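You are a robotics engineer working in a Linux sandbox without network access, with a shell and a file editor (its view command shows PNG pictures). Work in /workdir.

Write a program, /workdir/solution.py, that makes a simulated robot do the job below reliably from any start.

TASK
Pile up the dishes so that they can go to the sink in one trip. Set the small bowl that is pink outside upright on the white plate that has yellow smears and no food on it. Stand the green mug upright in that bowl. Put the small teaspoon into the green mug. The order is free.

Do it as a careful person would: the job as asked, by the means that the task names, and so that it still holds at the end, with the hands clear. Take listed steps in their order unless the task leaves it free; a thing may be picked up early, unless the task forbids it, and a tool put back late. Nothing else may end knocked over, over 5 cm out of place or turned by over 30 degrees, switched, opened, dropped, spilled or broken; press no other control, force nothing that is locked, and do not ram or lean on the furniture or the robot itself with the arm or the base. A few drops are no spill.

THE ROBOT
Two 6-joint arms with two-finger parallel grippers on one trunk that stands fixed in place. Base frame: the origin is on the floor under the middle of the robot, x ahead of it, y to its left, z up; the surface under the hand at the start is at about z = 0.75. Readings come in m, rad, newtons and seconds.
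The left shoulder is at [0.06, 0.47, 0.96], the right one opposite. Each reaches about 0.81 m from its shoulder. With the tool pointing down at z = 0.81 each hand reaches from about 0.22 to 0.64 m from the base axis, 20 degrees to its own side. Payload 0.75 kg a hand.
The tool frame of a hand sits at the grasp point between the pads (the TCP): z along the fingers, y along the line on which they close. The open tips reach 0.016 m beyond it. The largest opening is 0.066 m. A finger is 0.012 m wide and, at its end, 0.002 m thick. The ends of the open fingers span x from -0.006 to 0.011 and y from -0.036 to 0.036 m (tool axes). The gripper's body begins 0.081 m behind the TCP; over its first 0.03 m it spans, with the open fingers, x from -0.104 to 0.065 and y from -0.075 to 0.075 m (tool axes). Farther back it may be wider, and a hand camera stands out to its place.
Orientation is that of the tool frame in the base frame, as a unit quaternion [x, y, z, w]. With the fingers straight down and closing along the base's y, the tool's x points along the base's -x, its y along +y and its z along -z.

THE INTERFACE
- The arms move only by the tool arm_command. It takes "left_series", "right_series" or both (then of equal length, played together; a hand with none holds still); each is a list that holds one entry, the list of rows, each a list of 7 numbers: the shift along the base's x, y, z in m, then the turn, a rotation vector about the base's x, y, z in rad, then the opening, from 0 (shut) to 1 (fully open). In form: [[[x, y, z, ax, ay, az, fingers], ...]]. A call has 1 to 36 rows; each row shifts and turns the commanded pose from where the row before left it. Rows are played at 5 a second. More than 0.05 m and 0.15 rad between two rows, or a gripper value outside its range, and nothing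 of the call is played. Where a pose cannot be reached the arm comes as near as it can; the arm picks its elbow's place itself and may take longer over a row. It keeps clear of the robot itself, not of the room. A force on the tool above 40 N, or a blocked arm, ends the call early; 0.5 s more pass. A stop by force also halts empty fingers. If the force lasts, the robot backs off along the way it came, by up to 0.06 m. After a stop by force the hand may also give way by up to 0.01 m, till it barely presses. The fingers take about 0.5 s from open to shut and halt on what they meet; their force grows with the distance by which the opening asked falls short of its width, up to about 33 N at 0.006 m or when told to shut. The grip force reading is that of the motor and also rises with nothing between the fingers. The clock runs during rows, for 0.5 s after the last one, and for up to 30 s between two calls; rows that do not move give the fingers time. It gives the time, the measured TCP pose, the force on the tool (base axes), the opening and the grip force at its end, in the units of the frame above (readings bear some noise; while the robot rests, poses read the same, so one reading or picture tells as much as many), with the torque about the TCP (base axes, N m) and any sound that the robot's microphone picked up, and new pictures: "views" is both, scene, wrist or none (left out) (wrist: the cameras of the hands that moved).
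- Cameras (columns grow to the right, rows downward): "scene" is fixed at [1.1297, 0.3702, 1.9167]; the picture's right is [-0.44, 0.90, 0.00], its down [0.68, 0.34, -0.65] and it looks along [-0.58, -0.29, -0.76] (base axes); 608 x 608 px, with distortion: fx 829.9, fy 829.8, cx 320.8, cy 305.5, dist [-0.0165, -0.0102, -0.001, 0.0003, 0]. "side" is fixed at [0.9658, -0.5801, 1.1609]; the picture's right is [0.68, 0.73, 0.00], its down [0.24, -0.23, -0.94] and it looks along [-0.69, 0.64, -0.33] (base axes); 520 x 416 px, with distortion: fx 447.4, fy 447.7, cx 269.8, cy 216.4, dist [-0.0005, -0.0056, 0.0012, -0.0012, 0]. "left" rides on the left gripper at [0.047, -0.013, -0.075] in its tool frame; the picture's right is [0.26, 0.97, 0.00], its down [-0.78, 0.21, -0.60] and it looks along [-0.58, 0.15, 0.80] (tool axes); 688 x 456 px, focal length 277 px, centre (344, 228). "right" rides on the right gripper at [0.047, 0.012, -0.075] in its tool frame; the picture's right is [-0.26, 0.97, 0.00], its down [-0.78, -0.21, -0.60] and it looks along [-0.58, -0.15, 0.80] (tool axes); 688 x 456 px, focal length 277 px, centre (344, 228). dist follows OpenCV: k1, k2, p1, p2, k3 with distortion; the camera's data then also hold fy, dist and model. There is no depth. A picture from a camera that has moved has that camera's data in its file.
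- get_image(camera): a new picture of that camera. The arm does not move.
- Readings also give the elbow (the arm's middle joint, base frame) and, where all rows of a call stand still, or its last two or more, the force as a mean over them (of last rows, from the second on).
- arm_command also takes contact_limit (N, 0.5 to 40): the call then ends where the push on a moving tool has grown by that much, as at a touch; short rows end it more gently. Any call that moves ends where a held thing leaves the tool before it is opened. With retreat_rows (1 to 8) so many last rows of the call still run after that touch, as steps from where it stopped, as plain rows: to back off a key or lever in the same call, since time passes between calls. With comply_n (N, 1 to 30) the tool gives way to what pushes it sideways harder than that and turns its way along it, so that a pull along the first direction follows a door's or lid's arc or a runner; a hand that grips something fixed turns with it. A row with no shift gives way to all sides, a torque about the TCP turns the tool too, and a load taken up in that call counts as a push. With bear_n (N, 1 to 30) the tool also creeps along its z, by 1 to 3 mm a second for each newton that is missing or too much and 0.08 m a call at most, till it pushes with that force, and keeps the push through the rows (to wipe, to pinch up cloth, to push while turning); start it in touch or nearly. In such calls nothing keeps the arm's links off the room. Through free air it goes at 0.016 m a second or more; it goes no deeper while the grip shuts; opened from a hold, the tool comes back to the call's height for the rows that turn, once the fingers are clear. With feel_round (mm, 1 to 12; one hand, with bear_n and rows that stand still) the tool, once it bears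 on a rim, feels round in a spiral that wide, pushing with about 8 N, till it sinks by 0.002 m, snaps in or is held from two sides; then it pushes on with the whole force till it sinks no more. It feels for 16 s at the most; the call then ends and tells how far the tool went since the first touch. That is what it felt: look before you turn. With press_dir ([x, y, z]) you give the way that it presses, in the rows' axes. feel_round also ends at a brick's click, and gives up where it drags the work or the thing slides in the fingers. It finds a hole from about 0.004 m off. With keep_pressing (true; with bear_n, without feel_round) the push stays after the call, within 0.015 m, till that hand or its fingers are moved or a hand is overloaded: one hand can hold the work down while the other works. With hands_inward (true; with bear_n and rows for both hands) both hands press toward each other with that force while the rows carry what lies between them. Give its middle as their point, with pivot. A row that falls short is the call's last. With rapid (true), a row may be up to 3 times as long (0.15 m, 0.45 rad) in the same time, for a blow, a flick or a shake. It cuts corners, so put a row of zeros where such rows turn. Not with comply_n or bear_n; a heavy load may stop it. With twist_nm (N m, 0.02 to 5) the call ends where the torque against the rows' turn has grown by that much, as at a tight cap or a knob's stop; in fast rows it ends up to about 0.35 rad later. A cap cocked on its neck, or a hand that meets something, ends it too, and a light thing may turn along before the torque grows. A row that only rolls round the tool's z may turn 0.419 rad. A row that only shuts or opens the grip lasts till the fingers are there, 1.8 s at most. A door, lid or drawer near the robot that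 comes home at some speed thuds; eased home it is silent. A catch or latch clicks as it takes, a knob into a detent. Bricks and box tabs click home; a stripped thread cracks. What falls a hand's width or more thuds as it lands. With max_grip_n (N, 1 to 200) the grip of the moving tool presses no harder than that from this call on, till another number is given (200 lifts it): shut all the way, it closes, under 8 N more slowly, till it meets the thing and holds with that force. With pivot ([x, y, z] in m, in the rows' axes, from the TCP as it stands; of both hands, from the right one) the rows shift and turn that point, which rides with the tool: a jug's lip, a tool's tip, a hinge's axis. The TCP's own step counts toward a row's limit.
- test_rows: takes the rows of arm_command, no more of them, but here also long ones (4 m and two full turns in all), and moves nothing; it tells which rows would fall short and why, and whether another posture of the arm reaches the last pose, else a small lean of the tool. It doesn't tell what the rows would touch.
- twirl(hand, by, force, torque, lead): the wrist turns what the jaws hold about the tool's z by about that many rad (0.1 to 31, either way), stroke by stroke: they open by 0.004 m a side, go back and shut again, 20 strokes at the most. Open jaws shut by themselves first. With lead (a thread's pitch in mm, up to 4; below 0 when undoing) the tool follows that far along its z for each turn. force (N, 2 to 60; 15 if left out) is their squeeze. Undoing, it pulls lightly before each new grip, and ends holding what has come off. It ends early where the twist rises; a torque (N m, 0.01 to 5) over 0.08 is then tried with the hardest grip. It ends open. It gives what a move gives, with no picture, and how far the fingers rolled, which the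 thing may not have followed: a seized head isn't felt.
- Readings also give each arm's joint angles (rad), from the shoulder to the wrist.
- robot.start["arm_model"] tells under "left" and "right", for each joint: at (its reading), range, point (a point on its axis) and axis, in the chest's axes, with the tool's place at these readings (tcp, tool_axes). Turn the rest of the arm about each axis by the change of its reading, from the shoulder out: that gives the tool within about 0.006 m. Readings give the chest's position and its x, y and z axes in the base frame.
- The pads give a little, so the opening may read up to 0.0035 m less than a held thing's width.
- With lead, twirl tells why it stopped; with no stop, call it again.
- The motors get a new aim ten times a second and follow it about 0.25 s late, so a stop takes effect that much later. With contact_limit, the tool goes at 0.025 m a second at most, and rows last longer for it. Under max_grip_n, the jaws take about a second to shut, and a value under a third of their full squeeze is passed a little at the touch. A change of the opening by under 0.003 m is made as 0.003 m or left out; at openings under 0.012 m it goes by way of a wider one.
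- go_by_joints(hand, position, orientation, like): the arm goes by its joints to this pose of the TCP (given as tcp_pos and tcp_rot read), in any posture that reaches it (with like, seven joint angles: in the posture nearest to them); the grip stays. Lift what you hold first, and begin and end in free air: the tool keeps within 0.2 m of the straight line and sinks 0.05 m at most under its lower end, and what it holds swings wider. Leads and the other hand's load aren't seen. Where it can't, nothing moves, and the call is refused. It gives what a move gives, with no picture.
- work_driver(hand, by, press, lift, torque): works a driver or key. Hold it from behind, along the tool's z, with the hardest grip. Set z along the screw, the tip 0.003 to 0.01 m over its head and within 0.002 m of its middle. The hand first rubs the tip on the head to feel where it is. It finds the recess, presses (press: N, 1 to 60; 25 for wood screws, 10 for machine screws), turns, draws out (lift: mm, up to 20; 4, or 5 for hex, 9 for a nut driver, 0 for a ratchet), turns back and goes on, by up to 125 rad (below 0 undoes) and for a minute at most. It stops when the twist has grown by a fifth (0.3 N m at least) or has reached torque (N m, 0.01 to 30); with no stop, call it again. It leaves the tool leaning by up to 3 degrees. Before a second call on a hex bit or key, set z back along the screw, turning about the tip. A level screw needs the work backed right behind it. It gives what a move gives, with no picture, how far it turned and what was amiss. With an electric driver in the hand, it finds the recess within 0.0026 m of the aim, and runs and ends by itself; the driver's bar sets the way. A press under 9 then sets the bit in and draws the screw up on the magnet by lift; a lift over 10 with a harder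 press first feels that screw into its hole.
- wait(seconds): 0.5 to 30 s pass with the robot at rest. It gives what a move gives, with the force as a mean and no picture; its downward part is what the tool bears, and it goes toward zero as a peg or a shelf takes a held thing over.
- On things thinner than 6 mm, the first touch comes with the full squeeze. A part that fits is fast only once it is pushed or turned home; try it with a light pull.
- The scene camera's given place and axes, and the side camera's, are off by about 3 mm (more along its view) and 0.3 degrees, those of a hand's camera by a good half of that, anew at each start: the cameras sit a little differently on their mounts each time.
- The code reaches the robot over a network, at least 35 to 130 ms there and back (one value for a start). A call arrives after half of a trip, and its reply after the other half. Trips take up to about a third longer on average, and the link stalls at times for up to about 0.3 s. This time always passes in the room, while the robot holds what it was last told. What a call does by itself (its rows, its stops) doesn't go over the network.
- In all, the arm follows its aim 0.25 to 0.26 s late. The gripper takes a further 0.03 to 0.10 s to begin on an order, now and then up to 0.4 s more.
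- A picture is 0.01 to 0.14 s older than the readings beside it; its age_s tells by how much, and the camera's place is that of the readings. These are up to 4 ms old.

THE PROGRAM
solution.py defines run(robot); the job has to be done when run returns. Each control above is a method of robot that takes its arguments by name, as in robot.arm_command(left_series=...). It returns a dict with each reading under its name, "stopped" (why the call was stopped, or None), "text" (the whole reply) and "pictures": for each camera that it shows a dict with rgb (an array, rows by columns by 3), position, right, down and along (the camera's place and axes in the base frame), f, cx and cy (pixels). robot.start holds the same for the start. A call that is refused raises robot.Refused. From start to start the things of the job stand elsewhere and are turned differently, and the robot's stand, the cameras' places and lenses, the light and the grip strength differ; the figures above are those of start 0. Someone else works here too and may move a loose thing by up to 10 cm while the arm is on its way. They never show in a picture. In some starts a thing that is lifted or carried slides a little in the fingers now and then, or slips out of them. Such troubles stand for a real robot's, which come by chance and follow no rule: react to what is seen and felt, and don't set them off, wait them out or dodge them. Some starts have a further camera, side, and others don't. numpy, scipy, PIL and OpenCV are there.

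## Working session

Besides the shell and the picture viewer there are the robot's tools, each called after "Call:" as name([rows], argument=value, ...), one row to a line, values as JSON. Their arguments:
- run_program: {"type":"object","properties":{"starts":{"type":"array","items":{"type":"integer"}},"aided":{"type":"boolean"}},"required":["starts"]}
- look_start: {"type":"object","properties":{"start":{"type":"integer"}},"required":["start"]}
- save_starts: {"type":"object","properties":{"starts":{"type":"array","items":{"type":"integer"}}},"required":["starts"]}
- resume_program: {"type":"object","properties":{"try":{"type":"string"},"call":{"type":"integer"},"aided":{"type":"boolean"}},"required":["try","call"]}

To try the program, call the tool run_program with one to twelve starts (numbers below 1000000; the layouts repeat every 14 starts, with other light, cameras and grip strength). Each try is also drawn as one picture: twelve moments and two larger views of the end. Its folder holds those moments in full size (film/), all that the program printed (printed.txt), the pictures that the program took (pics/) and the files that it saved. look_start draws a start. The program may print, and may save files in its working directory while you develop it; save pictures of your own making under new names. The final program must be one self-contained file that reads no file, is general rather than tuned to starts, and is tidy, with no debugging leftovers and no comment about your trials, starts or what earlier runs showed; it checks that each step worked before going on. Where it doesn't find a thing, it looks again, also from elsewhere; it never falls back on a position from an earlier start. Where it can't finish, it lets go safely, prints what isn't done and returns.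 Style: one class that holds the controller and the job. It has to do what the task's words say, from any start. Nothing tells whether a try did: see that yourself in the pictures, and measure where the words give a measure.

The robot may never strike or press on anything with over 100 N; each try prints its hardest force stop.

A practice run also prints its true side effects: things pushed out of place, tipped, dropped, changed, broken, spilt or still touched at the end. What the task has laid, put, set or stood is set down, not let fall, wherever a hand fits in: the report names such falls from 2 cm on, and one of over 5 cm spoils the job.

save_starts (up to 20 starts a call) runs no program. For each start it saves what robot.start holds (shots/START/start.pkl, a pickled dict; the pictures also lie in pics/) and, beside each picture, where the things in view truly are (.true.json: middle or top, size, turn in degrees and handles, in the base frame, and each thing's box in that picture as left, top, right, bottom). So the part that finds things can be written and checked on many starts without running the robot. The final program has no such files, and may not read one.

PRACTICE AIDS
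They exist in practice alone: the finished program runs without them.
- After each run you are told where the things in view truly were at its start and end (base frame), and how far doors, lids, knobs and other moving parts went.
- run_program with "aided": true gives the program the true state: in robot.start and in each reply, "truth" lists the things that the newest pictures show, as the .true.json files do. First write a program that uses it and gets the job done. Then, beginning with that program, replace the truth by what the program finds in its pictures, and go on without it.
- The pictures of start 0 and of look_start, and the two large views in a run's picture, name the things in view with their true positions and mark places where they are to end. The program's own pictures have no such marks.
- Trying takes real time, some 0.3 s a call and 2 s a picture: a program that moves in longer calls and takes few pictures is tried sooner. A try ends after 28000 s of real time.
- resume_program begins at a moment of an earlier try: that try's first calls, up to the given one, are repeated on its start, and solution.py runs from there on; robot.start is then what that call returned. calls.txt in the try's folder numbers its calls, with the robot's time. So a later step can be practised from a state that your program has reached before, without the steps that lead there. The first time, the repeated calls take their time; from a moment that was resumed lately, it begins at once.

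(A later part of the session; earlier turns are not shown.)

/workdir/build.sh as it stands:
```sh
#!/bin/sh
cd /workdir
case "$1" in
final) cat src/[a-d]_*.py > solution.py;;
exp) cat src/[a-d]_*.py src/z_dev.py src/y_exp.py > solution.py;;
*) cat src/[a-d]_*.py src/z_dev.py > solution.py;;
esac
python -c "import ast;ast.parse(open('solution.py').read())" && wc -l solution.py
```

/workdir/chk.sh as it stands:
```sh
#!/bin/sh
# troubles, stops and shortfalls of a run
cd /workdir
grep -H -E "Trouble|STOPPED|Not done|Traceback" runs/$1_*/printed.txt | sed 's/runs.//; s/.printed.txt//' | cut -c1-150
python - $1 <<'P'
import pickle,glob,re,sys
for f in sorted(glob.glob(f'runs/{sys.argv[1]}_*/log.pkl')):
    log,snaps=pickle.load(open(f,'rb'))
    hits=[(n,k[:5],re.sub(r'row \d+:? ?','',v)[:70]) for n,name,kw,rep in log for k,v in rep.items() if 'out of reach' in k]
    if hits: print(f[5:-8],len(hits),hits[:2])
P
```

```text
truly, at the start (base frame, m): small bowl middle [0.257, 0.155, 0.781], turned 170.0 degrees; curry plate middle [0.286, -0.118, 0.764], turned -103.0 degrees; mug middle [0.519, 0.141, 0.797], turned 76.0 degrees; teaspoon middle [0.576, -0.16, 0.757], turned -46.0 degrees; toothpick holder middle [0.279, -0.311, 0.764], turned -46.0 degrees; holder cap middle [0.255, -0.334, 0.764], turned -49.0 degrees; tumbler middle [0.53, 0.345, 0.796], turned -90.0 degrees
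truly, at the end (base frame, m): small bowl middle [0.288, -0.12, 0.786], turned 171.0 degrees; curry plate middle [0.286, -0.118, 0.764], turned -103.0 degrees; mug middle [0.291, -0.112, 0.821], turned 71.0 degrees; teaspoon middle [0.306, -0.121, 0.843], turned -145.0 degrees; jug lid middle [0.482, -0.552, 0.97], turned 28.0 degrees; water jug middle [0.46, -0.564, 0.859], turned 28.0 degrees; holder cap middle [0.255, -0.334, 0.764], turned -49.0 degrees; toothpick holder middle [0.279, -0.311, 0.764], turned -46.0 degrees; yoghurt plate middle [0.296, -0.655, 0.764], turned -15.0 degrees; jug lid middle [0.551, -0.72, 0.997], turned 2.0 degrees; tumbler middle [0.53, 0.345, 0.796], turned -90.0 degrees
                                                                                                                                                                                                                                                                                                                                                                                                                                                                                                                                                                                                                                                                                                                                                                                                                                                                                                                                                                                                                                                                                                                                                                                                                                                                                                                                                                                                                                                                                                                                                                                                                                                                                                                                                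                                                                                                                                                                                                                                                                                                                                                                                                                                                                                                                                                                                                                                                                                                                                                                         
TILTS {'b': 0, 'p': 0, 'm': 2, 's': 119}
END calls 147 clock 223.2 cpu 18

start 274: the program ran to its end; ended at 240 s after 155 calls; force stops 0; side effects: none; picture: runs/066_start274/film.png
truly, at the start (base frame, m): small bowl middle [0.278, 0.146, 0.781], turned 94.0 degrees; curry plate middle [0.34, -0.224, 0.764], turned -120.0 degrees; mug middle [0.648, -0.099, 0.797], turned -139.0 degrees; teaspoon middle [0.621, -0.366, 0.757], turned -177.0 degrees; tumbler middle [0.53, 0.245, 0.796], turned -90.0 degrees; bread crumb middle [0.61, 0.1, 0.752], turned -90.0 degrees; toothpick holder middle [0.278, -0.411, 0.764], turned -46.0 degrees; bread crumb middle [0.617, 0.111, 0.752], turned 10.0 degrees; holder cap middle [0.254, -0.434, 0.764], turned -49.0 degrees; mug middle [0.665, 0.225, 0.797], turned 110.0 degrees
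truly, at the end (base frame, m): small bowl middle [0.344, -0.219, 0.786], turned 79.0 degrees; curry plate middle [0.34, -0.224, 0.764], turned -120.0 degrees; mug middle [0.342, -0.227, 0.821], turned -103.0 degrees; teaspoon middle [0.339, -0.194, 0.843], turned -60.0 degrees; jug lid middle [0.482, -0.652, 0.97], turned 28.0 degrees; holder cap middle [0.254, -0.434, 0.764], turned -49.0 degrees; toothpick holder middle [0.278, -0.411, 0.764], turned -46.0 degrees; water jug middle [0.46, -0.664, 0.859], turned 28.0 degrees; yoghurt plate middle [0.296, -0.755, 0.764], turned -15.0 degrees
                                                                                                                                                                                                                                                                                                                                                                                                                                                                                                                                                                                                                                                                                                                                                                                                                                                                                                                                                                                                                                                                                                                                                                                                                                                                                                                                                                                                                                                                                                                                                                                                                                                                                                                                                                                                                                                                     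                                                                                                                                                                                                                                                                                                                                                                                                                                                                                                                                                                                                                                                     
TILTS {'b': 0, 'p': 0, 'm': 3, 's': 63}
END calls 155 clock 240.2 cpu 26

start 275: the program ran to its end; ended at 195 s after 125 calls; force stops 0; side effects: none; picture: runs/066_start275/film.png
truly, at the start (base frame, m): small bowl middle [0.328, 0.2, 0.781], turned -44.0 degrees; curry plate middle [0.303, -0.177, 0.764], turned -85.0 degrees; mug middle [0.566, 0.007, 0.797], turned 92.0 degrees; teaspoon middle [0.56, -0.215, 0.757], turned 66.0 degrees; tumbler middle [0.53, 0.295, 0.796], turned -90.0 degrees; toothpick holder middle [0.279, -0.361, 0.764], turned -46.0 degrees; bread crumb middle [0.61, 0.15, 0.752], turned -90.0 degrees; holder cap middle [0.255, -0.384, 0.764], turned -49.0 degrees; mug middle [0.665, 0.275, 0.797], turned 110.0 degrees
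truly, at the end (base frame, m): small bowl middle [0.306, -0.171, 0.786], turned -38.0 degrees; curry plate middle [0.303, -0.177, 0.764], turned -85.0 degrees; mug middle [0.305, -0.161, 0.821], turned 106.0 degrees; teaspoon middle [0.318, -0.195, 0.84], turned 121.0 degrees; jug lid middle [0.482, -0.602, 0.97], turned 28.0 degrees; holder cap middle [0.255, -0.384, 0.764], turned -49.0 degrees; toothpick holder middle [0.279, -0.361, 0.764], turned -46.0 degrees; water jug middle [0.46, -0.614, 0.859], turned 28.0 degrees; yoghurt plate middle [0.296, -0.705, 0.764], turned -15.0 degrees; jug lid middle [0.551, -0.77, 0.997], turned 2.0 degrees
                                                                                                                                                                                                                                                                                                                                                                                                                                                                                                                                                                                                                                                                                                                                                                                                                                                                                                                                                                                                                                                                                                                                                                                                                                                                                                                                                                                                                                                                                                                                                                                                                                                                                                                                                                                                            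                                                                                                                                                                                                                                                                                                                                                                                                                                                                                                                                                                                                                                                                                                              
TILTS {'b': 0, 'p': 0, 'm': 3, 's': 61}
END calls 125 clock 195.0 cpu 18

start 276: the program ran to its end; ended at 174 s after 117 calls; force stops 0; side effects: none; picture: runs/066_start276/film.png
truly, at the start (base frame, m): small bowl middle [0.278, -0.033, 0.781], turned 32.0 degrees; curry plate middle [0.342, -0.304, 0.764], turned 53.0 degrees; mug middle [0.524, -0.231, 0.797], turned -90.0 degrees; teaspoon middle [0.616, -0.245, 0.757], turned 98.0 degrees; tumbler middle [0.53, 0.145, 0.796], turned -90.0 degrees; toothpick holder middle [0.279, -0.511, 0.764], turned -46.0 degrees; holder cap middle [0.255, -0.534, 0.764], turned -49.0 degrees; bread crumb middle [0.61, 0.0, 0.752], turned -90.0 degrees; bread crumb middle [0.617, 0.011, 0.752], turned 10.0 degrees
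truly, at the end (base frame, m): small bowl middle [0.341, -0.298, 0.786], turned 2.0 degrees; curry plate middle [0.342, -0.304, 0.764], turned 53.0 degrees; mug middle [0.344, -0.307, 0.821], turned -77.0 degrees; teaspoon middle [0.34, -0.27, 0.844], turned -77.0 degrees; toothpick holder middle [0.279, -0.511, 0.764], turned -46.0 degrees; holder cap middle [0.255, -0.534, 0.764], turned -49.0 degrees; jug lid middle [0.482, -0.752, 0.97], turned 28.0 degrees; water jug middle [0.46, -0.764, 0.859], turned 28.0 degrees
                                                                                                                                                                                                                                                                                                                                                                                                                                                                                                                                                                                                                                                                                                                                                                                                                                                                                                                                                                                                                                                                                                                                                                                                                                                                                                                                                                                                                                                                                                                                                                                                                                                                                                                                                                                                                                                                                                                                             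                                                                                                                                                                                                                                                                                                                                                                                                                                                                                                                                                                             
TILTS {'b': 0, 'p': 0, 'm': 4, 's': 66}
END calls 117 clock 173.5 cpu 16

start 277: the program ran to its end; ended at 202 s after 122 calls; force stops 0; side effects: none; picture: runs/066_start277/film.png
truly, at the start (base frame, m): small bowl middle [0.422, 0.145, 0.781], turned 34.0 degrees; curry plate middle [0.301, -0.099, 0.764], turned 79.0 degrees; mug middle [0.643, 0.088, 0.797], turned -134.0 degrees; teaspoon middle [0.529, -0.125, 0.757], turned 50.0 degrees; toothpick holder middle [0.279, -0.261, 0.764], turned -46.0 degrees; holder cap middle [0.255, -0.284, 0.764], turned -49.0 degrees; tumbler middle [0.53, 0.395, 0.796], turned -90.0 degrees
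truly, at the end (base frame, m): small bowl middle [0.302, -0.1, 0.786], turned 27.0 degrees; curry plate middle [0.301, -0.099, 0.764], turned 79.0 degrees; mug middle [0.294, -0.103, 0.822], turned -164.0 degrees; teaspoon middle [0.332, -0.1, 0.846], turned -162.0 degrees; jug lid middle [0.482, -0.502, 0.97], turned 28.0 degrees; water jug middle [0.46, -0.514, 0.859], turned 28.0 degrees; yoghurt plate middle [0.296, -0.605, 0.764], turned -15.0 degrees; jug lid middle [0.551, -0.67, 0.997], turned 2.0 degrees; holder cap middle [0.255, -0.284, 0.764], turned -49.0 degrees; toothpick holder middle [0.279, -0.261, 0.764], turned -46.0 degrees; water jug middle [0.529, -0.671, 0.869], turned 2.0 degrees; tumbler middle [0.53, 0.395, 0.796], turned -90.0 degrees
                                                                                                                                                                                                                                                                                                                                                                                                                                                                                                                                                                                                                                                                                                                                                                                                                                                                                                                                                                                                                                                                                                                                                                                                                                                                                                                                                                                                                                                                                                                                                                                                                                                                                       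                                                                                                                                                                                                                                                                                                                                                                                                                                                                                                                                                                                                                                                                                                                                                                                                                                   
TILTS {'b': 0, 'p': 0, 'm': 3, 's': 72}
END calls 122 clock 201.8 cpu 19

start 278: the program ran to its end; ended at 258 s after 162 calls; force stops 0; side effects: none; picture: runs/066_start278/film.png
truly, at the start (base frame, m): small bowl middle [0.432, 0.154, 0.781], turned 103.0 degrees; curry plate middle [0.291, -0.086, 0.764], turned -72.0 degrees; mug middle [0.517, -0.064, 0.797], turned -84.0 degrees; teaspoon middle [0.653, -0.121, 0.757], turned -19.0 degrees; toothpick holder middle [0.279, -0.311, 0.764], turned -46.0 degrees; holder cap middle [0.255, -0.334, 0.764], turned -49.0 degrees
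truly, at the end (base frame, m): small bowl middle [0.29, -0.081, 0.786], turned 10.0 degrees; curry plate middle [0.291, -0.086, 0.764], turned -72.0 degrees; mug middle [0.292, -0.09, 0.821], turned -65.0 degrees; teaspoon middle [0.279, -0.062, 0.839], turned -106.0 degrees; jug lid middle [0.482, -0.552, 0.97], turned 28.0 degrees; water jug middle [0.46, -0.564, 0.859], turned 28.0 degrees; holder cap middle [0.255, -0.334, 0.764], turned -49.0 degrees; toothpick holder middle [0.279, -0.311, 0.764], turned -46.0 degrees; yoghurt plate middle [0.296, -0.655, 0.764], turned -15.0 degrees; jug lid middle [0.551, -0.72, 0.997], turned 2.0 degrees; tumbler middle [0.53, 0.345, 0.796], turned -90.0 degrees
                                                                                                                                                                                                                                                                                                                                                                                                                                                                                                                                                                                                                                                                                                                                                                                                                                                                                                                                                                                                                                                                                                                                                                                                                                                                                                                                                                                                                                                                                                                                                                                                                                                                                                                                                  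                                                                                                                                                                                                                                                                                                                                                                                                                                                                                                                                                                                                                                                                                                                                                                        
TILTS {'b': 0, 'p': 0, 'm': 0, 's': 59}
END calls 162 clock 258.0 cpu 24
```

```bash
cd /workdir && ./chk.sh 066 2>&1 | tail -60; cat runs/066_start272/printed.txt | grep -v '^\s*$' | cut -c1-200 | head -150
```

```text
066_start272:54 STOPPED stopped in row 11 (left hand): the held thing left the tool; the comma
066_start272:Trouble: the left arm was stopped: stopped in row 11 (left hand): the held thing left the tool; the commanded pose is now the measured on
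066_start272:160 STOPPED stopped in row 7 (right hand): the held thing left the tool; the comma
066_start272:Trouble: the right arm was stopped: stopped in row 7 (right hand): the held thing left the tool; the commanded pose is now the measured o
066_start272:186 STOPPED stopped in row 3 (right hand): the force on the tool passed its limit 
066_start273:Trouble: the spoon is not where it was
5 8s SURVEY m (0.651 0.133 0.750 t0)[2 1 0 T0] b (0.333 0.240 0.750 t0)[3 -1 -0 T0] p (0.291 -0.002 0.750 t0)[3 4 -0 T0] s (0.578 -0.071 0.750 t0)[1 1 0 T0]
UNDONE ['bowl', 'mug', 'spoon']
PLAN bowl left 0.02 direct elbow 1.93 tilt 20 20 
8 13s look l S:bmp W: e[3, 1, -3] r[0.9, 0.5, -3.7] g0.0499 b (0.333 0.240 0.750 t0)[3 -1 -0 T0]
11 16s look l S:bmp W: e[3, 0, -3] r[1.3, 0.6, -4.1] g0.0499 b (0.333 0.240 0.750 t0)[3 -1 -0 T0]
15 19s look l S:bmp W: e[3, 0, -3] r[1.0, 0.2, -3.8] g0.0499 b (0.333 0.240 0.750 t0)[3 -1 -0 T0]
19 23s look l S:bmp W: e[3, 0, -2] r[1.0, 0.3, -3.7] g0.0099 b* (0.330 0.242 0.763 t5)[4 -0 -5 T1]
23 30s look l S:bmp W: e[6, 5, -5] r[2.2, 0.5, -4.3] g0.0099 b* (0.296 0.006 0.814 t2)[6 2 -6 T3]
26 31s look l S:bmp W: e[7, 5, -6] r[2.3, 0.8, -4.2] g0.0099 b* (0.291 -0.003 0.818 t1)[6 1 -6 T5]
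29 34s look l S:bmp W: e[6, 6, -5] r[2.1, 0.8, -4.3] g0.0099 b* (0.289 0.000 0.775 t1)[6 2 -6 T4]
34 land [11.8  8.3  5.   0.5 -3.1]
38 49s SURVEY m (0.651 0.133 0.750 t0)[2 1 0 T0] b (0.289 -0.007 0.755 t0)[3 1 -0 T0] p (0.291 -0.003 0.750 t0)[3 3 -0 T0] s (0.577 -0.071 0.750 t0)[0 1 0 T0]
UNDONE ['mug', 'spoon']
PLAN mug left 1.92 direct elbow 1.04 tilt 35 35 
41 55s look l S:bmp W: e[5, 0, -10] r[2.1, 0.2, -6.2] g0.0419 m (0.652 0.133 0.750 t0)[2 2 1 T0]
44 57s look l S:bmp W: e[4, -1, -10] r[2.2, 0.1, -5.9] g0.0419 m (0.652 0.133 0.750 t0)[2 2 1 T0]
48 61s look l S:bmp W: e[4, -1, -9] r[2.6, 0.0, -6.0] g0.0419 m (0.652 0.133 0.750 t0)[2 1 1 T0]
53 66s look l S:bmp W: e[2, -2, -8] r[2.6, -0.1, -5.6] g0.0067 m* (0.646 0.132 0.773 t2)[4 0 -1 T3]
54 STOPPED stopped in row 11 (left hand): the held thing left the tool; the comma
54 SLIDE mug [12. 49. 38.] g0.0000 T0 z0.797
Trouble: the left arm was stopped: stopped in row 11 (left hand): the held thing left the tool; the commanded pose is now the measured one
59 80s SURVEY m (0.607 0.100 0.750 t0)[2 2 1 T0] b (0.289 -0.007 0.755 t0)[3 1 -0 T0] p (0.291 -0.003 0.750 t0)[3 3 -0 T0] s (0.560 -0.135 0.750 t0)[-17 -63 0 T0]
UNDONE ['mug', 'spoon']
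PLAN mug left 1.79 direct elbow 1.08 tilt 30 30 
62 86s look l S:bmp W: e[5, 0, -11] r[2.9, 1.0, -3.7] g0.0419 m (0.607 0.100 0.750 t0)[2 2 1 T0]
65 88s look l S:bmp W: e[4, 1, -11] r[2.9, 1.0, -3.7] g0.0419 m (0.607 0.100 0.750 t0)[2 1 0 T0]
69 92s look l S:bmp W: e[3, 1, -11] r[2.9, 0.8, -3.7] g0.0419 m (0.608 0.100 0.750 t0)[3 1 0 T0]
74 97s look l S:bmp W: e[3, 2, -12] r[2.7, 0.6, -3.8] g0.0080 m* (0.609 0.102 0.776 t2)[4 2 0 T2]
80 108s look l S:bmp W: e[4, 3, -13] r[2.9, 0.7, -3.8] g0.0080 m* (0.281 -0.006 0.856 t1)[2 1 -3 T0]
86 114s look l S:bmp W: e[4, 4, -11] r[3.4, 0.5, -3.5] g0.0074 m* (0.274 -0.013 0.797 t3)[4 3 -1 T5]
93 land [ 9.8  5.9  1.6  0.8  0.1 -0.4]
97 131s SURVEY m (0.277 -0.016 0.774 t5)[1 2 -0 T5] b (0.287 -0.009 0.755 t0)[2 1 0 T0] p (0.291 -0.003 0.750 t0)[3 3 -0 T0] s (0.580 -0.062 0.750 t0)[3 10 0 T0]
UNDONE ['spoon']
PLAN spoon right 5.87 relay elbow 0.90 tilt 36 36 along -33 skew -15
99 141s sight z0.844 s (0.572 -0.079 0.746 t2)[-5 -7 -4 T0]
101 143s sight z0.786 s (0.573 -0.074 0.739 t4)[-3 -2 -11 T0]
109 land [17.9 16.5  9.5  6.9  6.8  6.7  6.7  6.6]
110 152s sight z0.766 s (0.572 -0.073 0.748 t5)[-5 -1 -2 T0]
115 156s look r S:bmp W: e[0, 0, 1] r[0.0, 0.0, 0.0] g0.0016 s* (0.564 -0.070 0.772 t2)[-10 -2 -6 T88]
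121 165s look r S:bmp W: e[8, 2, 2] r[2.2, 0.2, -2.1] g0.0016 s* (0.476 -0.146 0.776 t2)[-2 -1 -6 T92]
122 SLIDE spoon [2. 8. 0.] g0.0016 T91 z0.782
126 169s look r S:bmp W: e[5, 4, 1] r[2.4, 0.3, -2.1] g0.0016 s* (0.468 -0.148 0.773 t0)[-4 0 -8 T92]
129 170s look r S:bmp W: e[4, 5, 1] r[2.5, 0.2, -2.0] g0.0016 s* (0.469 -0.149 0.774 t0)[-5 2 -7 T92]
134 land [11.   7.4  3.5 -0.4]
138 190s SURVEY m (0.278 -0.015 0.773 t5)[2 1 -1 T5] b (0.287 -0.010 0.755 t0)[2 0 0 T0] p (0.291 -0.003 0.750 t0)[3 3 -0 T0] s (0.489 -0.142 0.750 t0)[4 7 0 T0]
UNDONE ['spoon']
PLAN spoon right 0.73 direct elbow 1.07 tilt 0 72 along -33 skew 0
141 197s look r S:bmp W: e[6, 3, 6] r[3.1, 0.3, -2.1] g0.0659 s (0.489 -0.142 0.750 t0)[4 7 0 T0]
143 203s sight z0.856 s (0.489 -0.144 0.757 t2)[4 5 7 T0]
145 205s sight z0.801 s (0.488 -0.146 0.757 t2)[3 3 7 T0]
154 land [16.4 14.3 11.5  6.8  2.6 -2.  -2.2 -2.2 -2.2]
155 214s sight z0.767 s (0.488 -0.147 0.750 t2)[4 2 0 T0]
159 218s look r S:bmp W: e[6, 3, 1] r[3.1, 0.3, -2.1] g0.0070 s* (0.488 -0.148 0.766 t3)[6 2 1 T0]
160 STOPPED stopped in row 7 (right hand): the held thing left the tool; the comma
160 SLIDE spoon [-17.  15.  36.] g0.0000 T5 z0.757
Trouble: the right arm was stopped: stopped in row 7 (right hand): the held thing left the tool; the commanded pose is now the measured one
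165 231s SURVEY m (0.280 -0.015 0.773 t5)[3 1 -1 T5] b (0.287 -0.010 0.755 t0)[2 0 0 T0] p (0.291 -0.003 0.750 t0)[3 3 -0 T0] s (0.482 -0.135 0.750 t0)[1 7 0 T5]
UNDONE ['spoon']
PLAN spoon right 1.63 direct elbow 1.05 tilt 0 72 along -33 skew -15
168 239s look r S:bmp W: e[8, 2, 6] r[3.1, 0.0, -2.1] g0.0659 s (0.482 -0.135 0.750 t0)[1 7 0 T5]
170 247s sight z0.854 s (0.488 -0.135 0.746 t2)[8 7 -4 T5]
172 250s sight z0.792 s (0.488 -0.140 0.751 t2)[7 2 1 T5]
184 land [17.6 15.7 14.4 12.   7.6  3.2 -0.1 -3.2 -3.2 -3.2 -3.3]
185 262s sight z0.767 s (0.488 -0.140 0.750 t3)[7 2 0 T5]
186 STOPPED stopped in row 3 (right hand): the force on the tool passed its limit 
190 267s look r S:bmp W: e[2, 3, 0] r[2.4, 0.6, -0.8] g0.0064 s* (0.478 -0.142 0.777 t2)[2 1 -2 T16]
191 SLIDE spoon [-9. -2. -1.] g0.0064 T72 z1.005
193 275s look r S:bmp W: e[8, 2, 6] r[3.1, 0.0, -2.1] g0.0064 s* (0.270 -0.002 0.997 t72)[2 1 -6 T72]
197 278s look r S:bmp W: e[8, 2, 6] r[3.1, 0.0, -2.1] g0.0064 s* (0.272 -0.005 0.956 t72)[0 1 -5 T72]
200 282s look r S:bmp W: e[8, 3, 4] r[2.5, 0.9, -2.2] g0.0064 s* (0.267 -0.004 0.866 t72)[-1 2 -5 T72]
202 land [ 3.6 -0.4]
206 297s SURVEY m (0.280 -0.020 0.773 t12)[3 -1 -1 T10] b (0.287 -0.009 0.755 t0)[2 1 0 T0] p (0.291 -0.003 0.750 t0)[3 3 -0 T0]
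209 304s look l S:bmp W: e[5, 5, -6] r[2.4, -0.8, -4.5] g0.0659 
UNDONE ['mug', 'spoon']
PLAN mug right 4.45 direct elbow 1.24 tilt 11 0 
213 316s look r S:bmp W: e[1, 1, -3] r[2.7, 2.7, -2.2] g0.0416 m (0.279 -0.022 0.774 t12)[2 -3 -1 T10]
216 318s look r S:bmp W: e[1, 1, -4] r[2.8, 2.9, -2.7] g0.0416 m (0.279 -0.023 0.773 t12)[3 -4 -1 T10]
220 322s look r S:bmp W: e[0, 1, -5] r[3.0, 3.0, -2.7] g0.0416 m (0.279 -0.024 0.774 t12)[3 -5 -1 T10]
225 327s look r S:bmp W: e[1, 0, -4] r[3.2, 2.8, -2.1] g0.0045 m* (0.284 -0.025 0.799 t13)[6 -3 2 T10]
228 331s look r S:bmp W: e[1, 2, -7] r[2.7, 2.4, -2.0] g0.0045 m* (0.268 -0.012 0.856 t4)[3 0 -3 T3]
232 334s look r S:bmp W: e[0, 2, -8] r[2.3, 2.5, -1.9] g0.0045 m* (0.267 -0.019 0.856 t2)[2 -1 -3 T2]
235 337s look r S:bmp W: e[1, 2, -8] r[1.9, 2.3, -1.9] g0.0045 m* (0.272 -0.021 0.797 t2)[2 -2 -2 T1]
239 land [10.9  6.4  2.5 -1.6]
243 352s SURVEY m (0.275 -0.017 0.771 t4)[4 -1 -1 T4] b (0.280 -0.016 0.755 t0)[2 -0 0 T0] p (0.291 -0.003 0.750 t0)[3 3 -0 T0]
246 360s look l S:bmp W: e[4, 3, -6] r[2.7, -1.2, -5.0] g0.0659 m (0.276 -0.017 0.772 t4)[6 -0 -1 T4]
UNDONE []
TILTS {'b': 0, 'p': 0, 'm': 4, 's': 61}
END calls 247 clock 366.2 cpu 43
```

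```bash
cd /workdir && ./build.sh final && awk 'length>120' solution.py | wc -l && wc -l solution.py && cp solution.py bak/final_067.py && cp -r src bak/src_067 && python -c "import ast;ast.parse(open('solution.py').read())" && grep -n "print(" solution.py && grep -n "^class \|^def " solution.py | head -100
```

```text
1875 solution.py
0
1875 solution.py
1862:                print('Trouble:', trouble)
1871:            print(f'Not done: the {name} was not seen in its place {where} the {SUPPORT[name]}.')
59:def pose(position=(0.0, 0.0, 0.0), rotation=None):
68:def turn(vector):
74:def about(axis, angle):
79:def turn_between(first, second):
84:def angle_between(first, second):
88:def nudged(frame, change):
94:def stepped(change):
99:def shifted(frame, shift):
103:def placed(frame, points):
108:def unit(vector):
112:def heading(angle):
117:def grid(*axes):
122:def circle(count):
126:def tilt_of(frame):
130:def toppled(name, frame):
134:def lies_flat(frame):
138:def middle_of(name, frame):
142:def yaw_of(frame):
146:def levelled(frame, height=TABLE):
150:def apart(first, second):
157:def project(view, points, camera=None):
172:def pixel_index(view, pixels):
179:def disc(radius):
183:def make_view(picture, cast=None, on_hand=False):
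226:def without(view, hidden):
232:def behind(view, things, margin=2):
239:def within_bowl(view, frame):
245:def edge_votes(view, colour, slack):
262:def rim_points(name, count):
266:def outward(pixels):
272:def wall_points(name, count):
280:def end_for_end(name, frames, camera):
286:def rim_votes(view, name, frames, slack, camera, count):
299:def evidence(view, name, frames, slack, camera=None, count=32):
323:def outline(view, name, frame, camera, count=96):
346:def edge_offsets(view, colour, pixels, normals, reach):
358:def fit_outlines(sightings, start, information, reaches=(7, 5, 4, 3, 2, 2)):
389:def peaks(frames, scores, least, distance, most=6):
399:def best_poses(view, name, frames, step):
407:def refined(view, name, frame, freedom):
415:def merit(view, name, frame):
422:def smeared(view, frame):
436:def covered(view, points, margin=0):
445:def silhouette(view, name, frame, margin=0):
453:def handle_evidence(view, frame):
463:def smoothed(votes):
467:def turned_to_handle(view, frame):
474:def spoon_points(along, across, margin=0.0):
481:def spoon_evidence(view, frames, grain, slack=0, head_only=False):
514:def find_spoons(view, area):
533:def edges_along(view, pixels, along, slack):
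540:def spoon_edges(view, frames, slack):
551:def searched(score, start, covariance):
562:def best_pose(score, frames, spreads):
568:def joint_evidence(views, name, frames, slack):
574:def rocked(views, name, frame, prior):
584:def fitted_spoon(view, frame, spreads):
597:def spoon_contrast(view, change, frames, slack=0):
617:def side_on(view, frames):
622:def swung_spoon(view, backdrop, tool, taken, noted):
641:def spoon_in_mug(view, mug):
658:def shows(view, name, frame, slack=3):
667:def on_level(area, step):
672:def around(frame, reach):
676:def find_round(view, name, area):
682:def find_toppled(view, name):
702:def find_painted(view, painted, radius, height, distance):
713:def as_obstacles(frames, radius, height):
717:def find_jugs(view):
721:def find_clutter(view):
732:def marks_under(view, name, frame, spots):
741:def unseen(view, points):
759:def forward(hand, joints):
768:def inverse(hand, tools):
782:def wrist_reach(joints):
788:def strain(joints):
796:def stretch(joints):
801:def lead(joints, sliding):
810:def paced(hand, path, speed):
819:def stair(hand, path):
834:def straight(start, goal, count=12):
871:def cylinders(name, frame):
883:def underside(name):
891:def gaps(points, obstacles):
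897:def clearance(points, obstacles):
902:def rise_over(points, obstacles, margin):
908:def ramped(rises, positions, slope=1.5):
914:def grasps(name):
938:def hangs(name, frames):
943:def overlap(name, hold):
948:def way_out(name, frames):
953:def raised(tools, distance, way):
959:def standing_off(tools, way):
964:def pushes(frame):
976:def resting_poses(name, support):
988:class DishPiler:
1874:def run(robot):
```

Call:
run_program(starts=[279,280,281,282,283,284,285,286,287,288,289,290])

```text
start 279: the program ran to its end; ended at 267 s after 166 calls; force stops 0; side effects: none; picture: runs/067_start279/film.png
truly, at the start (base frame, m): small bowl middle [0.342, 0.226, 0.781], turned 90.0 degrees; curry plate middle [0.335, -0.065, 0.764], turned -178.0 degrees; mug middle [0.58, 0.105, 0.797], turned -122.0 degrees; teaspoon middle [0.625, -0.204, 0.757], turned -177.0 degrees; tumbler middle [0.53, 0.345, 0.796], turned -90.0 degrees; bread crumb middle [0.61, 0.2, 0.752], turned -90.0 degrees; bread crumb middle [0.617, 0.211, 0.752], turned 10.0 degrees; toothpick holder middle [0.279, -0.311, 0.764], turned -46.0 degrees; mug middle [0.665, 0.325, 0.797], turned 110.0 degrees; holder cap middle [0.254, -0.334, 0.764], turned -49.0 degrees
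truly, at the end (base frame, m): small bowl middle [0.337, -0.07, 0.786], turned 166.0 degrees; curry plate middle [0.335, -0.065, 0.764], turned -178.0 degrees; mug middle [0.331, -0.078, 0.821], turned -136.0 degrees; teaspoon middle [0.341, -0.043, 0.843], turned -87.0 degrees; jug lid middle [0.482, -0.552, 0.97], turned 28.0 degrees; water jug middle [0.46, -0.564, 0.859], turned 28.0 degrees; holder cap middle [0.254, -0.334, 0.764], turned -49.0 degrees; toothpick holder middle [0.279, -0.311, 0.764], turned -46.0 degrees; yoghurt plate middle [0.296, -0.655, 0.764], turned -15.0 degrees; jug lid middle [0.551, -0.72, 0.997], turned 2.0 degrees; tumbler middle [0.53, 0.345, 0.796], turned -90.0 degrees
Trouble: the fingers did not shut on the spoon as they should

start 280: the program ran to its end; ended at 228 s after 151 calls; force stops 0; side effects: none; picture: runs/067_start280/film.png
truly, at the start (base frame, m): small bowl middle [0.427, 0.224, 0.781], turned -115.0 degrees; curry plate middle [0.292, -0.047, 0.764], turned 93.0 degrees; mug middle [0.492, 0.008, 0.797], turned -168.0 degrees; teaspoon middle [0.644, -0.107, 0.757], turned -123.0 degrees; toothpick holder middle [0.279, -0.261, 0.764], turned -46.0 degrees; holder cap middle [0.254, -0.284, 0.764], turned -49.0 degrees; tumbler middle [0.53, 0.395, 0.796], turned -90.0 degrees; bread crumb middle [0.61, 0.25, 0.752], turned -90.0 degrees; mug middle [0.665, 0.375, 0.797], turned 110.0 degrees
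truly, at the end (base frame, m): small bowl middle [0.294, -0.05, 0.786], turned -117.0 degrees; curry plate middle [0.292, -0.047, 0.764], turned 93.0 degrees; mug middle [0.287, -0.047, 0.821], turned 158.0 degrees; teaspoon middle [0.318, -0.06, 0.843], turned 116.0 degrees; jug lid middle [0.482, -0.502, 0.97], turned 28.0 degrees; water jug middle [0.46, -0.514, 0.859], turned 28.0 degrees; yoghurt plate middle [0.296, -0.605, 0.764], turned -15.0 degrees; jug lid middle [0.551, -0.67, 0.997], turned 2.0 degrees; holder cap middle [0.254, -0.284, 0.764], turned -49.0 degrees; toothpick holder middle [0.279, -0.261, 0.764], turned -46.0 degrees; water jug middle [0.529, -0.671, 0.869], turned 2.0 degrees; tumbler middle [0.53, 0.395, 0.796], turned -90.0 degrees
Trouble: the bowl is not where it was

start 281: the program ran to its end; ended at 218 s after 140 calls; force stops 0; side effects: none; picture: runs/067_start281/film.png
truly, at the start (base frame, m): small bowl middle [0.316, 0.138, 0.781], turned -136.0 degrees; curry plate middle [0.348, -0.159, 0.764], turned -64.0 degrees; mug middle [0.606, -0.073, 0.797], turned -130.0 degrees; teaspoon middle [0.613, -0.237, 0.757], turned -27.0 degrees; toothpick holder middle [0.279, -0.361, 0.764], turned -46.0 degrees; tumbler middle [0.53, 0.295, 0.796], turned -90.0 degrees; holder cap middle [0.255, -0.384, 0.764], turned -49.0 degrees; bread crumb middle [0.61, 0.15, 0.752], turned -90.0 degrees; bread crumb middle [0.617, 0.161, 0.752], turned 10.0 degrees; mug middle [0.665, 0.275, 0.797], turned 110.0 degrees
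truly, at the end (base frame, m): small bowl middle [0.345, -0.153, 0.786], turned -155.0 degrees; curry plate middle [0.348, -0.159, 0.764], turned -64.0 degrees; mug middle [0.348, -0.161, 0.821], turned -72.0 degrees; teaspoon middle [0.324, -0.138, 0.843], turned -28.0 degrees; jug lid middle [0.482, -0.602, 0.97], turned 28.0 degrees; holder cap middle [0.255, -0.384, 0.764], turned -49.0 degrees; toothpick holder middle [0.279, -0.361, 0.764], turned -46.0 degrees; water jug middle [0.46, -0.614, 0.859], turned 28.0 degrees; yoghurt plate middle [0.296, -0.705, 0.764], turned -15.0 degrees; jug lid middle [0.551, -0.77, 0.997], turned 2.0 degrees

start 282: the program ran to its end; ended at 224 s after 154 calls; force stops 0; side effects: none; picture: runs/067_start282/film.png
truly, at the start (base frame, m): small bowl middle [0.35, 0.037, 0.781], turned 40.0 degrees; curry plate middle [0.296, -0.202, 0.764], turned 100.0 degrees; mug middle [0.467, 0.056, 0.797], turned 86.0 degrees; teaspoon middle [0.617, -0.111, 0.757], turned -156.0 degrees; toothpick holder middle [0.229, -0.361, 0.764], turned -46.0 degrees; tumbler middle [0.48, 0.295, 0.796], turned -90.0 degrees; bread crumb middle [0.56, 0.15, 0.752], turned -90.0 degrees; bread crumb middle [0.567, 0.161, 0.752], turned 10.0 degrees; holder cap middle [0.204, -0.384, 0.764], turned -49.0 degrees; mug middle [0.615, 0.275, 0.797], turned 110.0 degrees
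truly, at the end (base frame, m): small bowl middle [0.297, -0.198, 0.786], turned 37.0 degrees; curry plate middle [0.296, -0.202, 0.764], turned 100.0 degrees; mug middle [0.3, -0.188, 0.821], turned 77.0 degrees; teaspoon middle [0.307, -0.225, 0.843], turned 128.0 degrees; jug lid middle [0.432, -0.602, 0.97], turned 28.0 degrees; water jug middle [0.41, -0.614, 0.859], turned 28.0 degrees; holder cap middle [0.204, -0.384, 0.764], turned -49.0 degrees; toothpick holder middle [0.229, -0.361, 0.764], turned -46.0 degrees; jug lid middle [0.501, -0.77, 0.997], turned 2.0 degrees; yoghurt plate middle [0.246, -0.705, 0.764], turned -15.0 degrees; tumbler middle [0.48, 0.295, 0.796], turned -90.0 degrees; water jug middle [0.479, -0.771, 0.869], turned 2.0 degrees

start 283: the program ran to its end; ended at 298 s after 180 calls; force stops 1, the hardest at 40 N; side effects: shelf mug was dropped, not set down; mug was let fall 10 cm into its place; picture: runs/067_start283/film.png
truly, at the start (base frame, m): small bowl middle [0.277, 0.179, 0.781], turned -153.0 degrees; curry plate middle [0.366, -0.136, 0.764], turned 12.0 degrees; mug middle [0.504, 0.168, 0.797], turned 166.0 degrees; teaspoon middle [0.636, -0.207, 0.757], turned -174.0 degrees; toothpick holder middle [0.279, -0.311, 0.764], turned -46.0 degrees; holder cap middle [0.255, -0.334, 0.764], turned -49.0 degrees; tumbler middle [0.53, 0.345, 0.796], turned -90.0 degrees
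truly, at the end (base frame, m): small bowl middle [0.369, -0.138, 0.786], turned -124.0 degrees; curry plate middle [0.366, -0.136, 0.764], turned 12.0 degrees; mug middle [0.37, -0.128, 0.82], turned 98.0 degrees; teaspoon middle [0.394, -0.16, 0.844], turned 134.0 degrees; jug lid middle [0.482, -0.552, 0.97], turned 28.0 degrees; water jug middle [0.46, -0.564, 0.859], turned 28.0 degrees; holder cap middle [0.255, -0.334, 0.764], turned -49.0 degrees; toothpick holder middle [0.279, -0.311, 0.764], turned -46.0 degrees; yoghurt plate middle [0.296, -0.655, 0.764], turned -15.0 degrees; jug lid middle [0.551, -0.72, 0.997], turned 2.0 degrees; tumbler middle [0.53, 0.345, 0.796], turned -90.0 degrees
Trouble: the left arm cannot go straight there
Trouble: the left arm was stopped: stopped in row 29 (left hand): the arm was blocked; the commanded pose is now the measured one

start 284: the program ran to its end; ended at 319 s after 210 calls; force stops 0; side effects: none; picture: runs/067_start284/film.png
truly, at the start (base frame, m): small bowl middle [0.412, 0.218, 0.781], turned 51.0 degrees; curry plate middle [0.35, -0.026, 0.764], turned 2.0 degrees; mug middle [0.589, 0.112, 0.797], turned -91.0 degrees; teaspoon middle [0.541, -0.087, 0.757], turned -175.0 degrees; toothpick holder middle [0.279, -0.261, 0.764], turned -46.0 degrees; holder cap middle [0.255, -0.284, 0.764], turned -49.0 degrees; jug lid middle [0.482, -0.502, 0.97], turned 28.0 degrees
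truly, at the end (base frame, m): small bowl middle [0.352, -0.028, 0.786], turned 53.0 degrees; curry plate middle [0.35, -0.026, 0.764], turned 2.0 degrees; mug middle [0.346, -0.034, 0.822], turned -135.0 degrees; teaspoon middle [0.36, -0.011, 0.841], turned -95.0 degrees; jug lid middle [0.482, -0.502, 0.97], turned 28.0 degrees; water jug middle [0.46, -0.514, 0.859], turned 28.0 degrees; yoghurt plate middle [0.296, -0.605, 0.764], turned -15.0 degrees; jug lid middle [0.551, -0.67, 0.997], turned 2.0 degrees; holder cap middle [0.255, -0.284, 0.764], turned -49.0 degrees; toothpick holder middle [0.279, -0.261, 0.764], turned -46.0 degrees; tumbler middle [0.53, 0.395, 0.796], turned -90.0 degrees; water jug middle [0.529, -0.671, 0.869], turned 2.0 degrees

start 285: the program ran to its end; ended at 218 s after 158 calls; force stops 0; side effects: none; picture: runs/067_start285/film.png
truly, at the start (base frame, m): small bowl middle [0.389, 0.251, 0.781], turned 11.0 degrees; curry plate middle [0.382, -0.108, 0.764], turned -100.0 degrees; mug middle [0.454, 0.084, 0.797], turned -3.0 degrees; teaspoon middle [0.619, -0.108, 0.757], turned 7.0 degrees; toothpick holder middle [0.279, -0.311, 0.764], turned -46.0 degrees; holder cap middle [0.255, -0.334, 0.764], turned -49.0 degrees; tumbler middle [0.53, 0.345, 0.796], turned -90.0 degrees
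truly, at the end (base frame, m): small bowl middle [0.387, -0.114, 0.786], turned -112.0 degrees; curry plate middle [0.382, -0.108, 0.764], turned -100.0 degrees; mug middle [0.395, -0.12, 0.821], turned -45.0 degrees; teaspoon middle [0.369, -0.094, 0.841], turned -39.0 degrees; jug lid middle [0.482, -0.552, 0.97], turned 28.0 degrees; water jug middle [0.46, -0.564, 0.859], turned 28.0 degrees; holder cap middle [0.255, -0.334, 0.764], turned -49.0 degrees; toothpick holder middle [0.279, -0.311, 0.764], turned -46.0 degrees; yoghurt plate middle [0.296, -0.655, 0.764], turned -15.0 degrees; jug lid middle [0.551, -0.72, 0.997], turned 2.0 degrees; water jug middle [0.529, -0.721, 0.869], turned 2.0 degrees; tumbler middle [0.53, 0.345, 0.796], turned -90.0 degrees

start 286: the program ran to its end; ended at 279 s after 178 calls; force stops 0; side effects: none; picture: runs/067_start286/film.png
truly, at the start (base frame, m): small bowl middle [0.33, 0.241, 0.781], turned 34.0 degrees; curry plate middle [0.288, -0.006, 0.764], turned -61.0 degrees; mug middle [0.659, 0.148, 0.797], turned 59.0 degrees; teaspoon middle [0.577, -0.072, 0.757], turned -107.0 degrees; toothpick holder middle [0.279, -0.211, 0.764], turned -46.0 degrees; holder cap middle [0.254, -0.234, 0.764], turned -49.0 degrees; tumbler middle [0.53, 0.445, 0.796], turned -90.0 degrees; jug lid middle [0.482, -0.452, 0.97], turned 28.0 degrees; bread crumb middle [0.598, 0.297, 0.752], turned 60.0 degrees; bread crumb middle [0.61, 0.3, 0.752], turned -90.0 degrees; bread crumb middle [0.614, 0.287, 0.752], turned -40.0 degrees; bread crumb middle [0.617, 0.311, 0.752], turned 10.0 degrees; chicken scrap middle [0.63, -0.282, 0.765], turned -117.0 degrees
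truly, at the end (base frame, m): small bowl middle [0.279, -0.009, 0.786], turned 46.0 degrees; curry plate middle [0.288, -0.006, 0.764], turned -61.0 degrees; mug middle [0.287, -0.013, 0.821], turned -31.0 degrees; teaspoon middle [0.267, 0.018, 0.844], turned -66.0 degrees; jug lid middle [0.482, -0.452, 0.97], turned 28.0 degrees; water jug middle [0.46, -0.464, 0.859], turned 28.0 degrees; jug lid middle [0.551, -0.62, 0.997], turned 2.0 degrees; yoghurt plate middle [0.296, -0.555, 0.764], turned -15.0 degrees; water jug middle [0.529, -0.621, 0.869], turned 2.0 degrees; holder cap middle [0.254, -0.234, 0.764], turned -49.0 degrees; tumbler middle [0.53, 0.445, 0.796], turned -90.0 degrees; toothpick holder middle [0.279, -0.211, 0.764], turned -46.0 degrees

start 287: the program ran to its end; ended at 179 s after 120 calls; force stops 0; side effects: none; picture: runs/067_start287/film.png
truly, at the start (base frame, m): small bowl middle [0.257, 0.155, 0.781], turned 170.0 degrees; curry plate middle [0.286, -0.118, 0.764], turned -103.0 degrees; mug middle [0.519, 0.141, 0.797], turned 76.0 degrees; teaspoon middle [0.576, -0.16, 0.757], turned -46.0 degrees; toothpick holder middle [0.279, -0.311, 0.764], turned -46.0 degrees; holder cap middle [0.255, -0.334, 0.764], turned -49.0 degrees; tumbler middle [0.53, 0.345, 0.796], turned -90.0 degrees; bread crumb middle [0.61, 0.2, 0.752], turned -90.0 degrees; bread crumb middle [0.617, 0.211, 0.752], turned 10.0 degrees
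truly, at the end (base frame, m): small bowl middle [0.283, -0.118, 0.786], turned -176.0 degrees; curry plate middle [0.286, -0.118, 0.764], turned -103.0 degrees; mug middle [0.284, -0.111, 0.822], turned 76.0 degrees; teaspoon middle [0.281, -0.111, 0.842], turned -91.0 degrees; jug lid middle [0.482, -0.552, 0.97], turned 28.0 degrees; water jug middle [0.46, -0.564, 0.859], turned 28.0 degrees; holder cap middle [0.255, -0.334, 0.764], turned -49.0 degrees; toothpick holder middle [0.279, -0.311, 0.764], turned -46.0 degrees; yoghurt plate middle [0.296, -0.655, 0.764], turned -15.0 degrees; jug lid middle [0.551, -0.72, 0.997], turned 2.0 degrees; tumbler middle [0.53, 0.345, 0.796], turned -90.0 degrees

start 288: the program ran to its end; ended at 252 s after 156 calls; force stops 0; side effects: none; picture: runs/067_start288/film.png
truly, at the start (base frame, m): small bowl middle [0.278, 0.146, 0.781], turned 94.0 degrees; curry plate middle [0.34, -0.224, 0.764], turned -120.0 degrees; mug middle [0.648, -0.099, 0.797], turned -139.0 degrees; teaspoon middle [0.621, -0.366, 0.757], turned -177.0 degrees; tumbler middle [0.53, 0.245, 0.796], turned -90.0 degrees; toothpick holder middle [0.278, -0.411, 0.764], turned -46.0 degrees; mug middle [0.665, 0.225, 0.797], turned 110.0 degrees; holder cap middle [0.254, -0.434, 0.764], turned -49.0 degrees
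truly, at the end (base frame, m): small bowl middle [0.342, -0.216, 0.786], turned 117.0 degrees; curry plate middle [0.34, -0.224, 0.764], turned -120.0 degrees; mug middle [0.338, -0.224, 0.821], turned -106.0 degrees; teaspoon middle [0.333, -0.194, 0.842], turned -65.0 degrees; jug lid middle [0.482, -0.652, 0.97], turned 28.0 degrees; holder cap middle [0.254, -0.434, 0.764], turned -49.0 degrees; toothpick holder middle [0.278, -0.411, 0.764], turned -46.0 degrees; water jug middle [0.46, -0.664, 0.859], turned 28.0 degrees; yoghurt plate middle [0.296, -0.755, 0.764], turned -15.0 degrees

start 289: the program ran to its end; ended at 219 s after 131 calls; force stops 0; side effects: none; picture: runs/067_start289/film.png
truly, at the start (base frame, m): small bowl middle [0.328, 0.2, 0.781], turned -44.0 degrees; curry plate middle [0.303, -0.177, 0.764], turned -85.0 degrees; mug middle [0.566, 0.007, 0.797], turned 92.0 degrees; teaspoon middle [0.56, -0.215, 0.757], turned 66.0 degrees; toothpick holder middle [0.279, -0.361, 0.764], turned -46.0 degrees; holder cap middle [0.255, -0.384, 0.764], turned -49.0 degrees; tumbler middle [0.53, 0.295, 0.796], turned -90.0 degrees
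truly, at the end (base frame, m): small bowl middle [0.307, -0.177, 0.786], turned 44.0 degrees; curry plate middle [0.303, -0.177, 0.764], turned -85.0 degrees; mug middle [0.302, -0.169, 0.821], turned 121.0 degrees; teaspoon middle [0.324, -0.193, 0.841], turned 159.0 degrees; jug lid middle [0.482, -0.602, 0.97], turned 28.0 degrees; holder cap middle [0.255, -0.384, 0.764], turned -49.0 degrees; toothpick holder middle [0.279, -0.361, 0.764], turned -46.0 degrees; water jug middle [0.46, -0.614, 0.859], turned 28.0 degrees; yoghurt plate middle [0.296, -0.705, 0.764], turned -15.0 degrees; jug lid middle [0.551, -0.77, 0.997], turned 2.0 degrees
Trouble: the bowl is not where it was

start 290: the program ran to its end; ended at 170 s after 123 calls; force stops 0; side effects: none; picture: runs/067_start290/film.png
truly, at the start (base frame, m): small bowl middle [0.278, -0.033, 0.781], turned 31.0 degrees; curry plate middle [0.342, -0.304, 0.764], turned 53.0 degrees; mug middle [0.524, -0.231, 0.797], turned -90.0 degrees; teaspoon middle [0.616, -0.245, 0.757], turned 98.0 degrees; toothpick holder middle [0.278, -0.511, 0.764], turned -46.0 degrees; holder cap middle [0.254, -0.534, 0.764], turned -49.0 degrees; tumbler middle [0.53, 0.145, 0.796], turned -90.0 degrees; jug lid middle [0.482, -0.752, 0.97], turned 28.0 degrees
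truly, at the end (base frame, m): small bowl middle [0.343, -0.3, 0.786], turned 0.0 degrees; curry plate middle [0.342, -0.304, 0.764], turned 53.0 degrees; mug middle [0.342, -0.308, 0.822], turned -109.0 degrees; teaspoon middle [0.346, -0.275, 0.842], turned -42.0 degrees; toothpick holder middle [0.278, -0.511, 0.764], turned -46.0 degrees; holder cap middle [0.254, -0.534, 0.764], turned -49.0 degrees; jug lid middle [0.482, -0.752, 0.97], turned 28.0 degrees; water jug middle [0.46, -0.764, 0.859], turned 28.0 degrees
```

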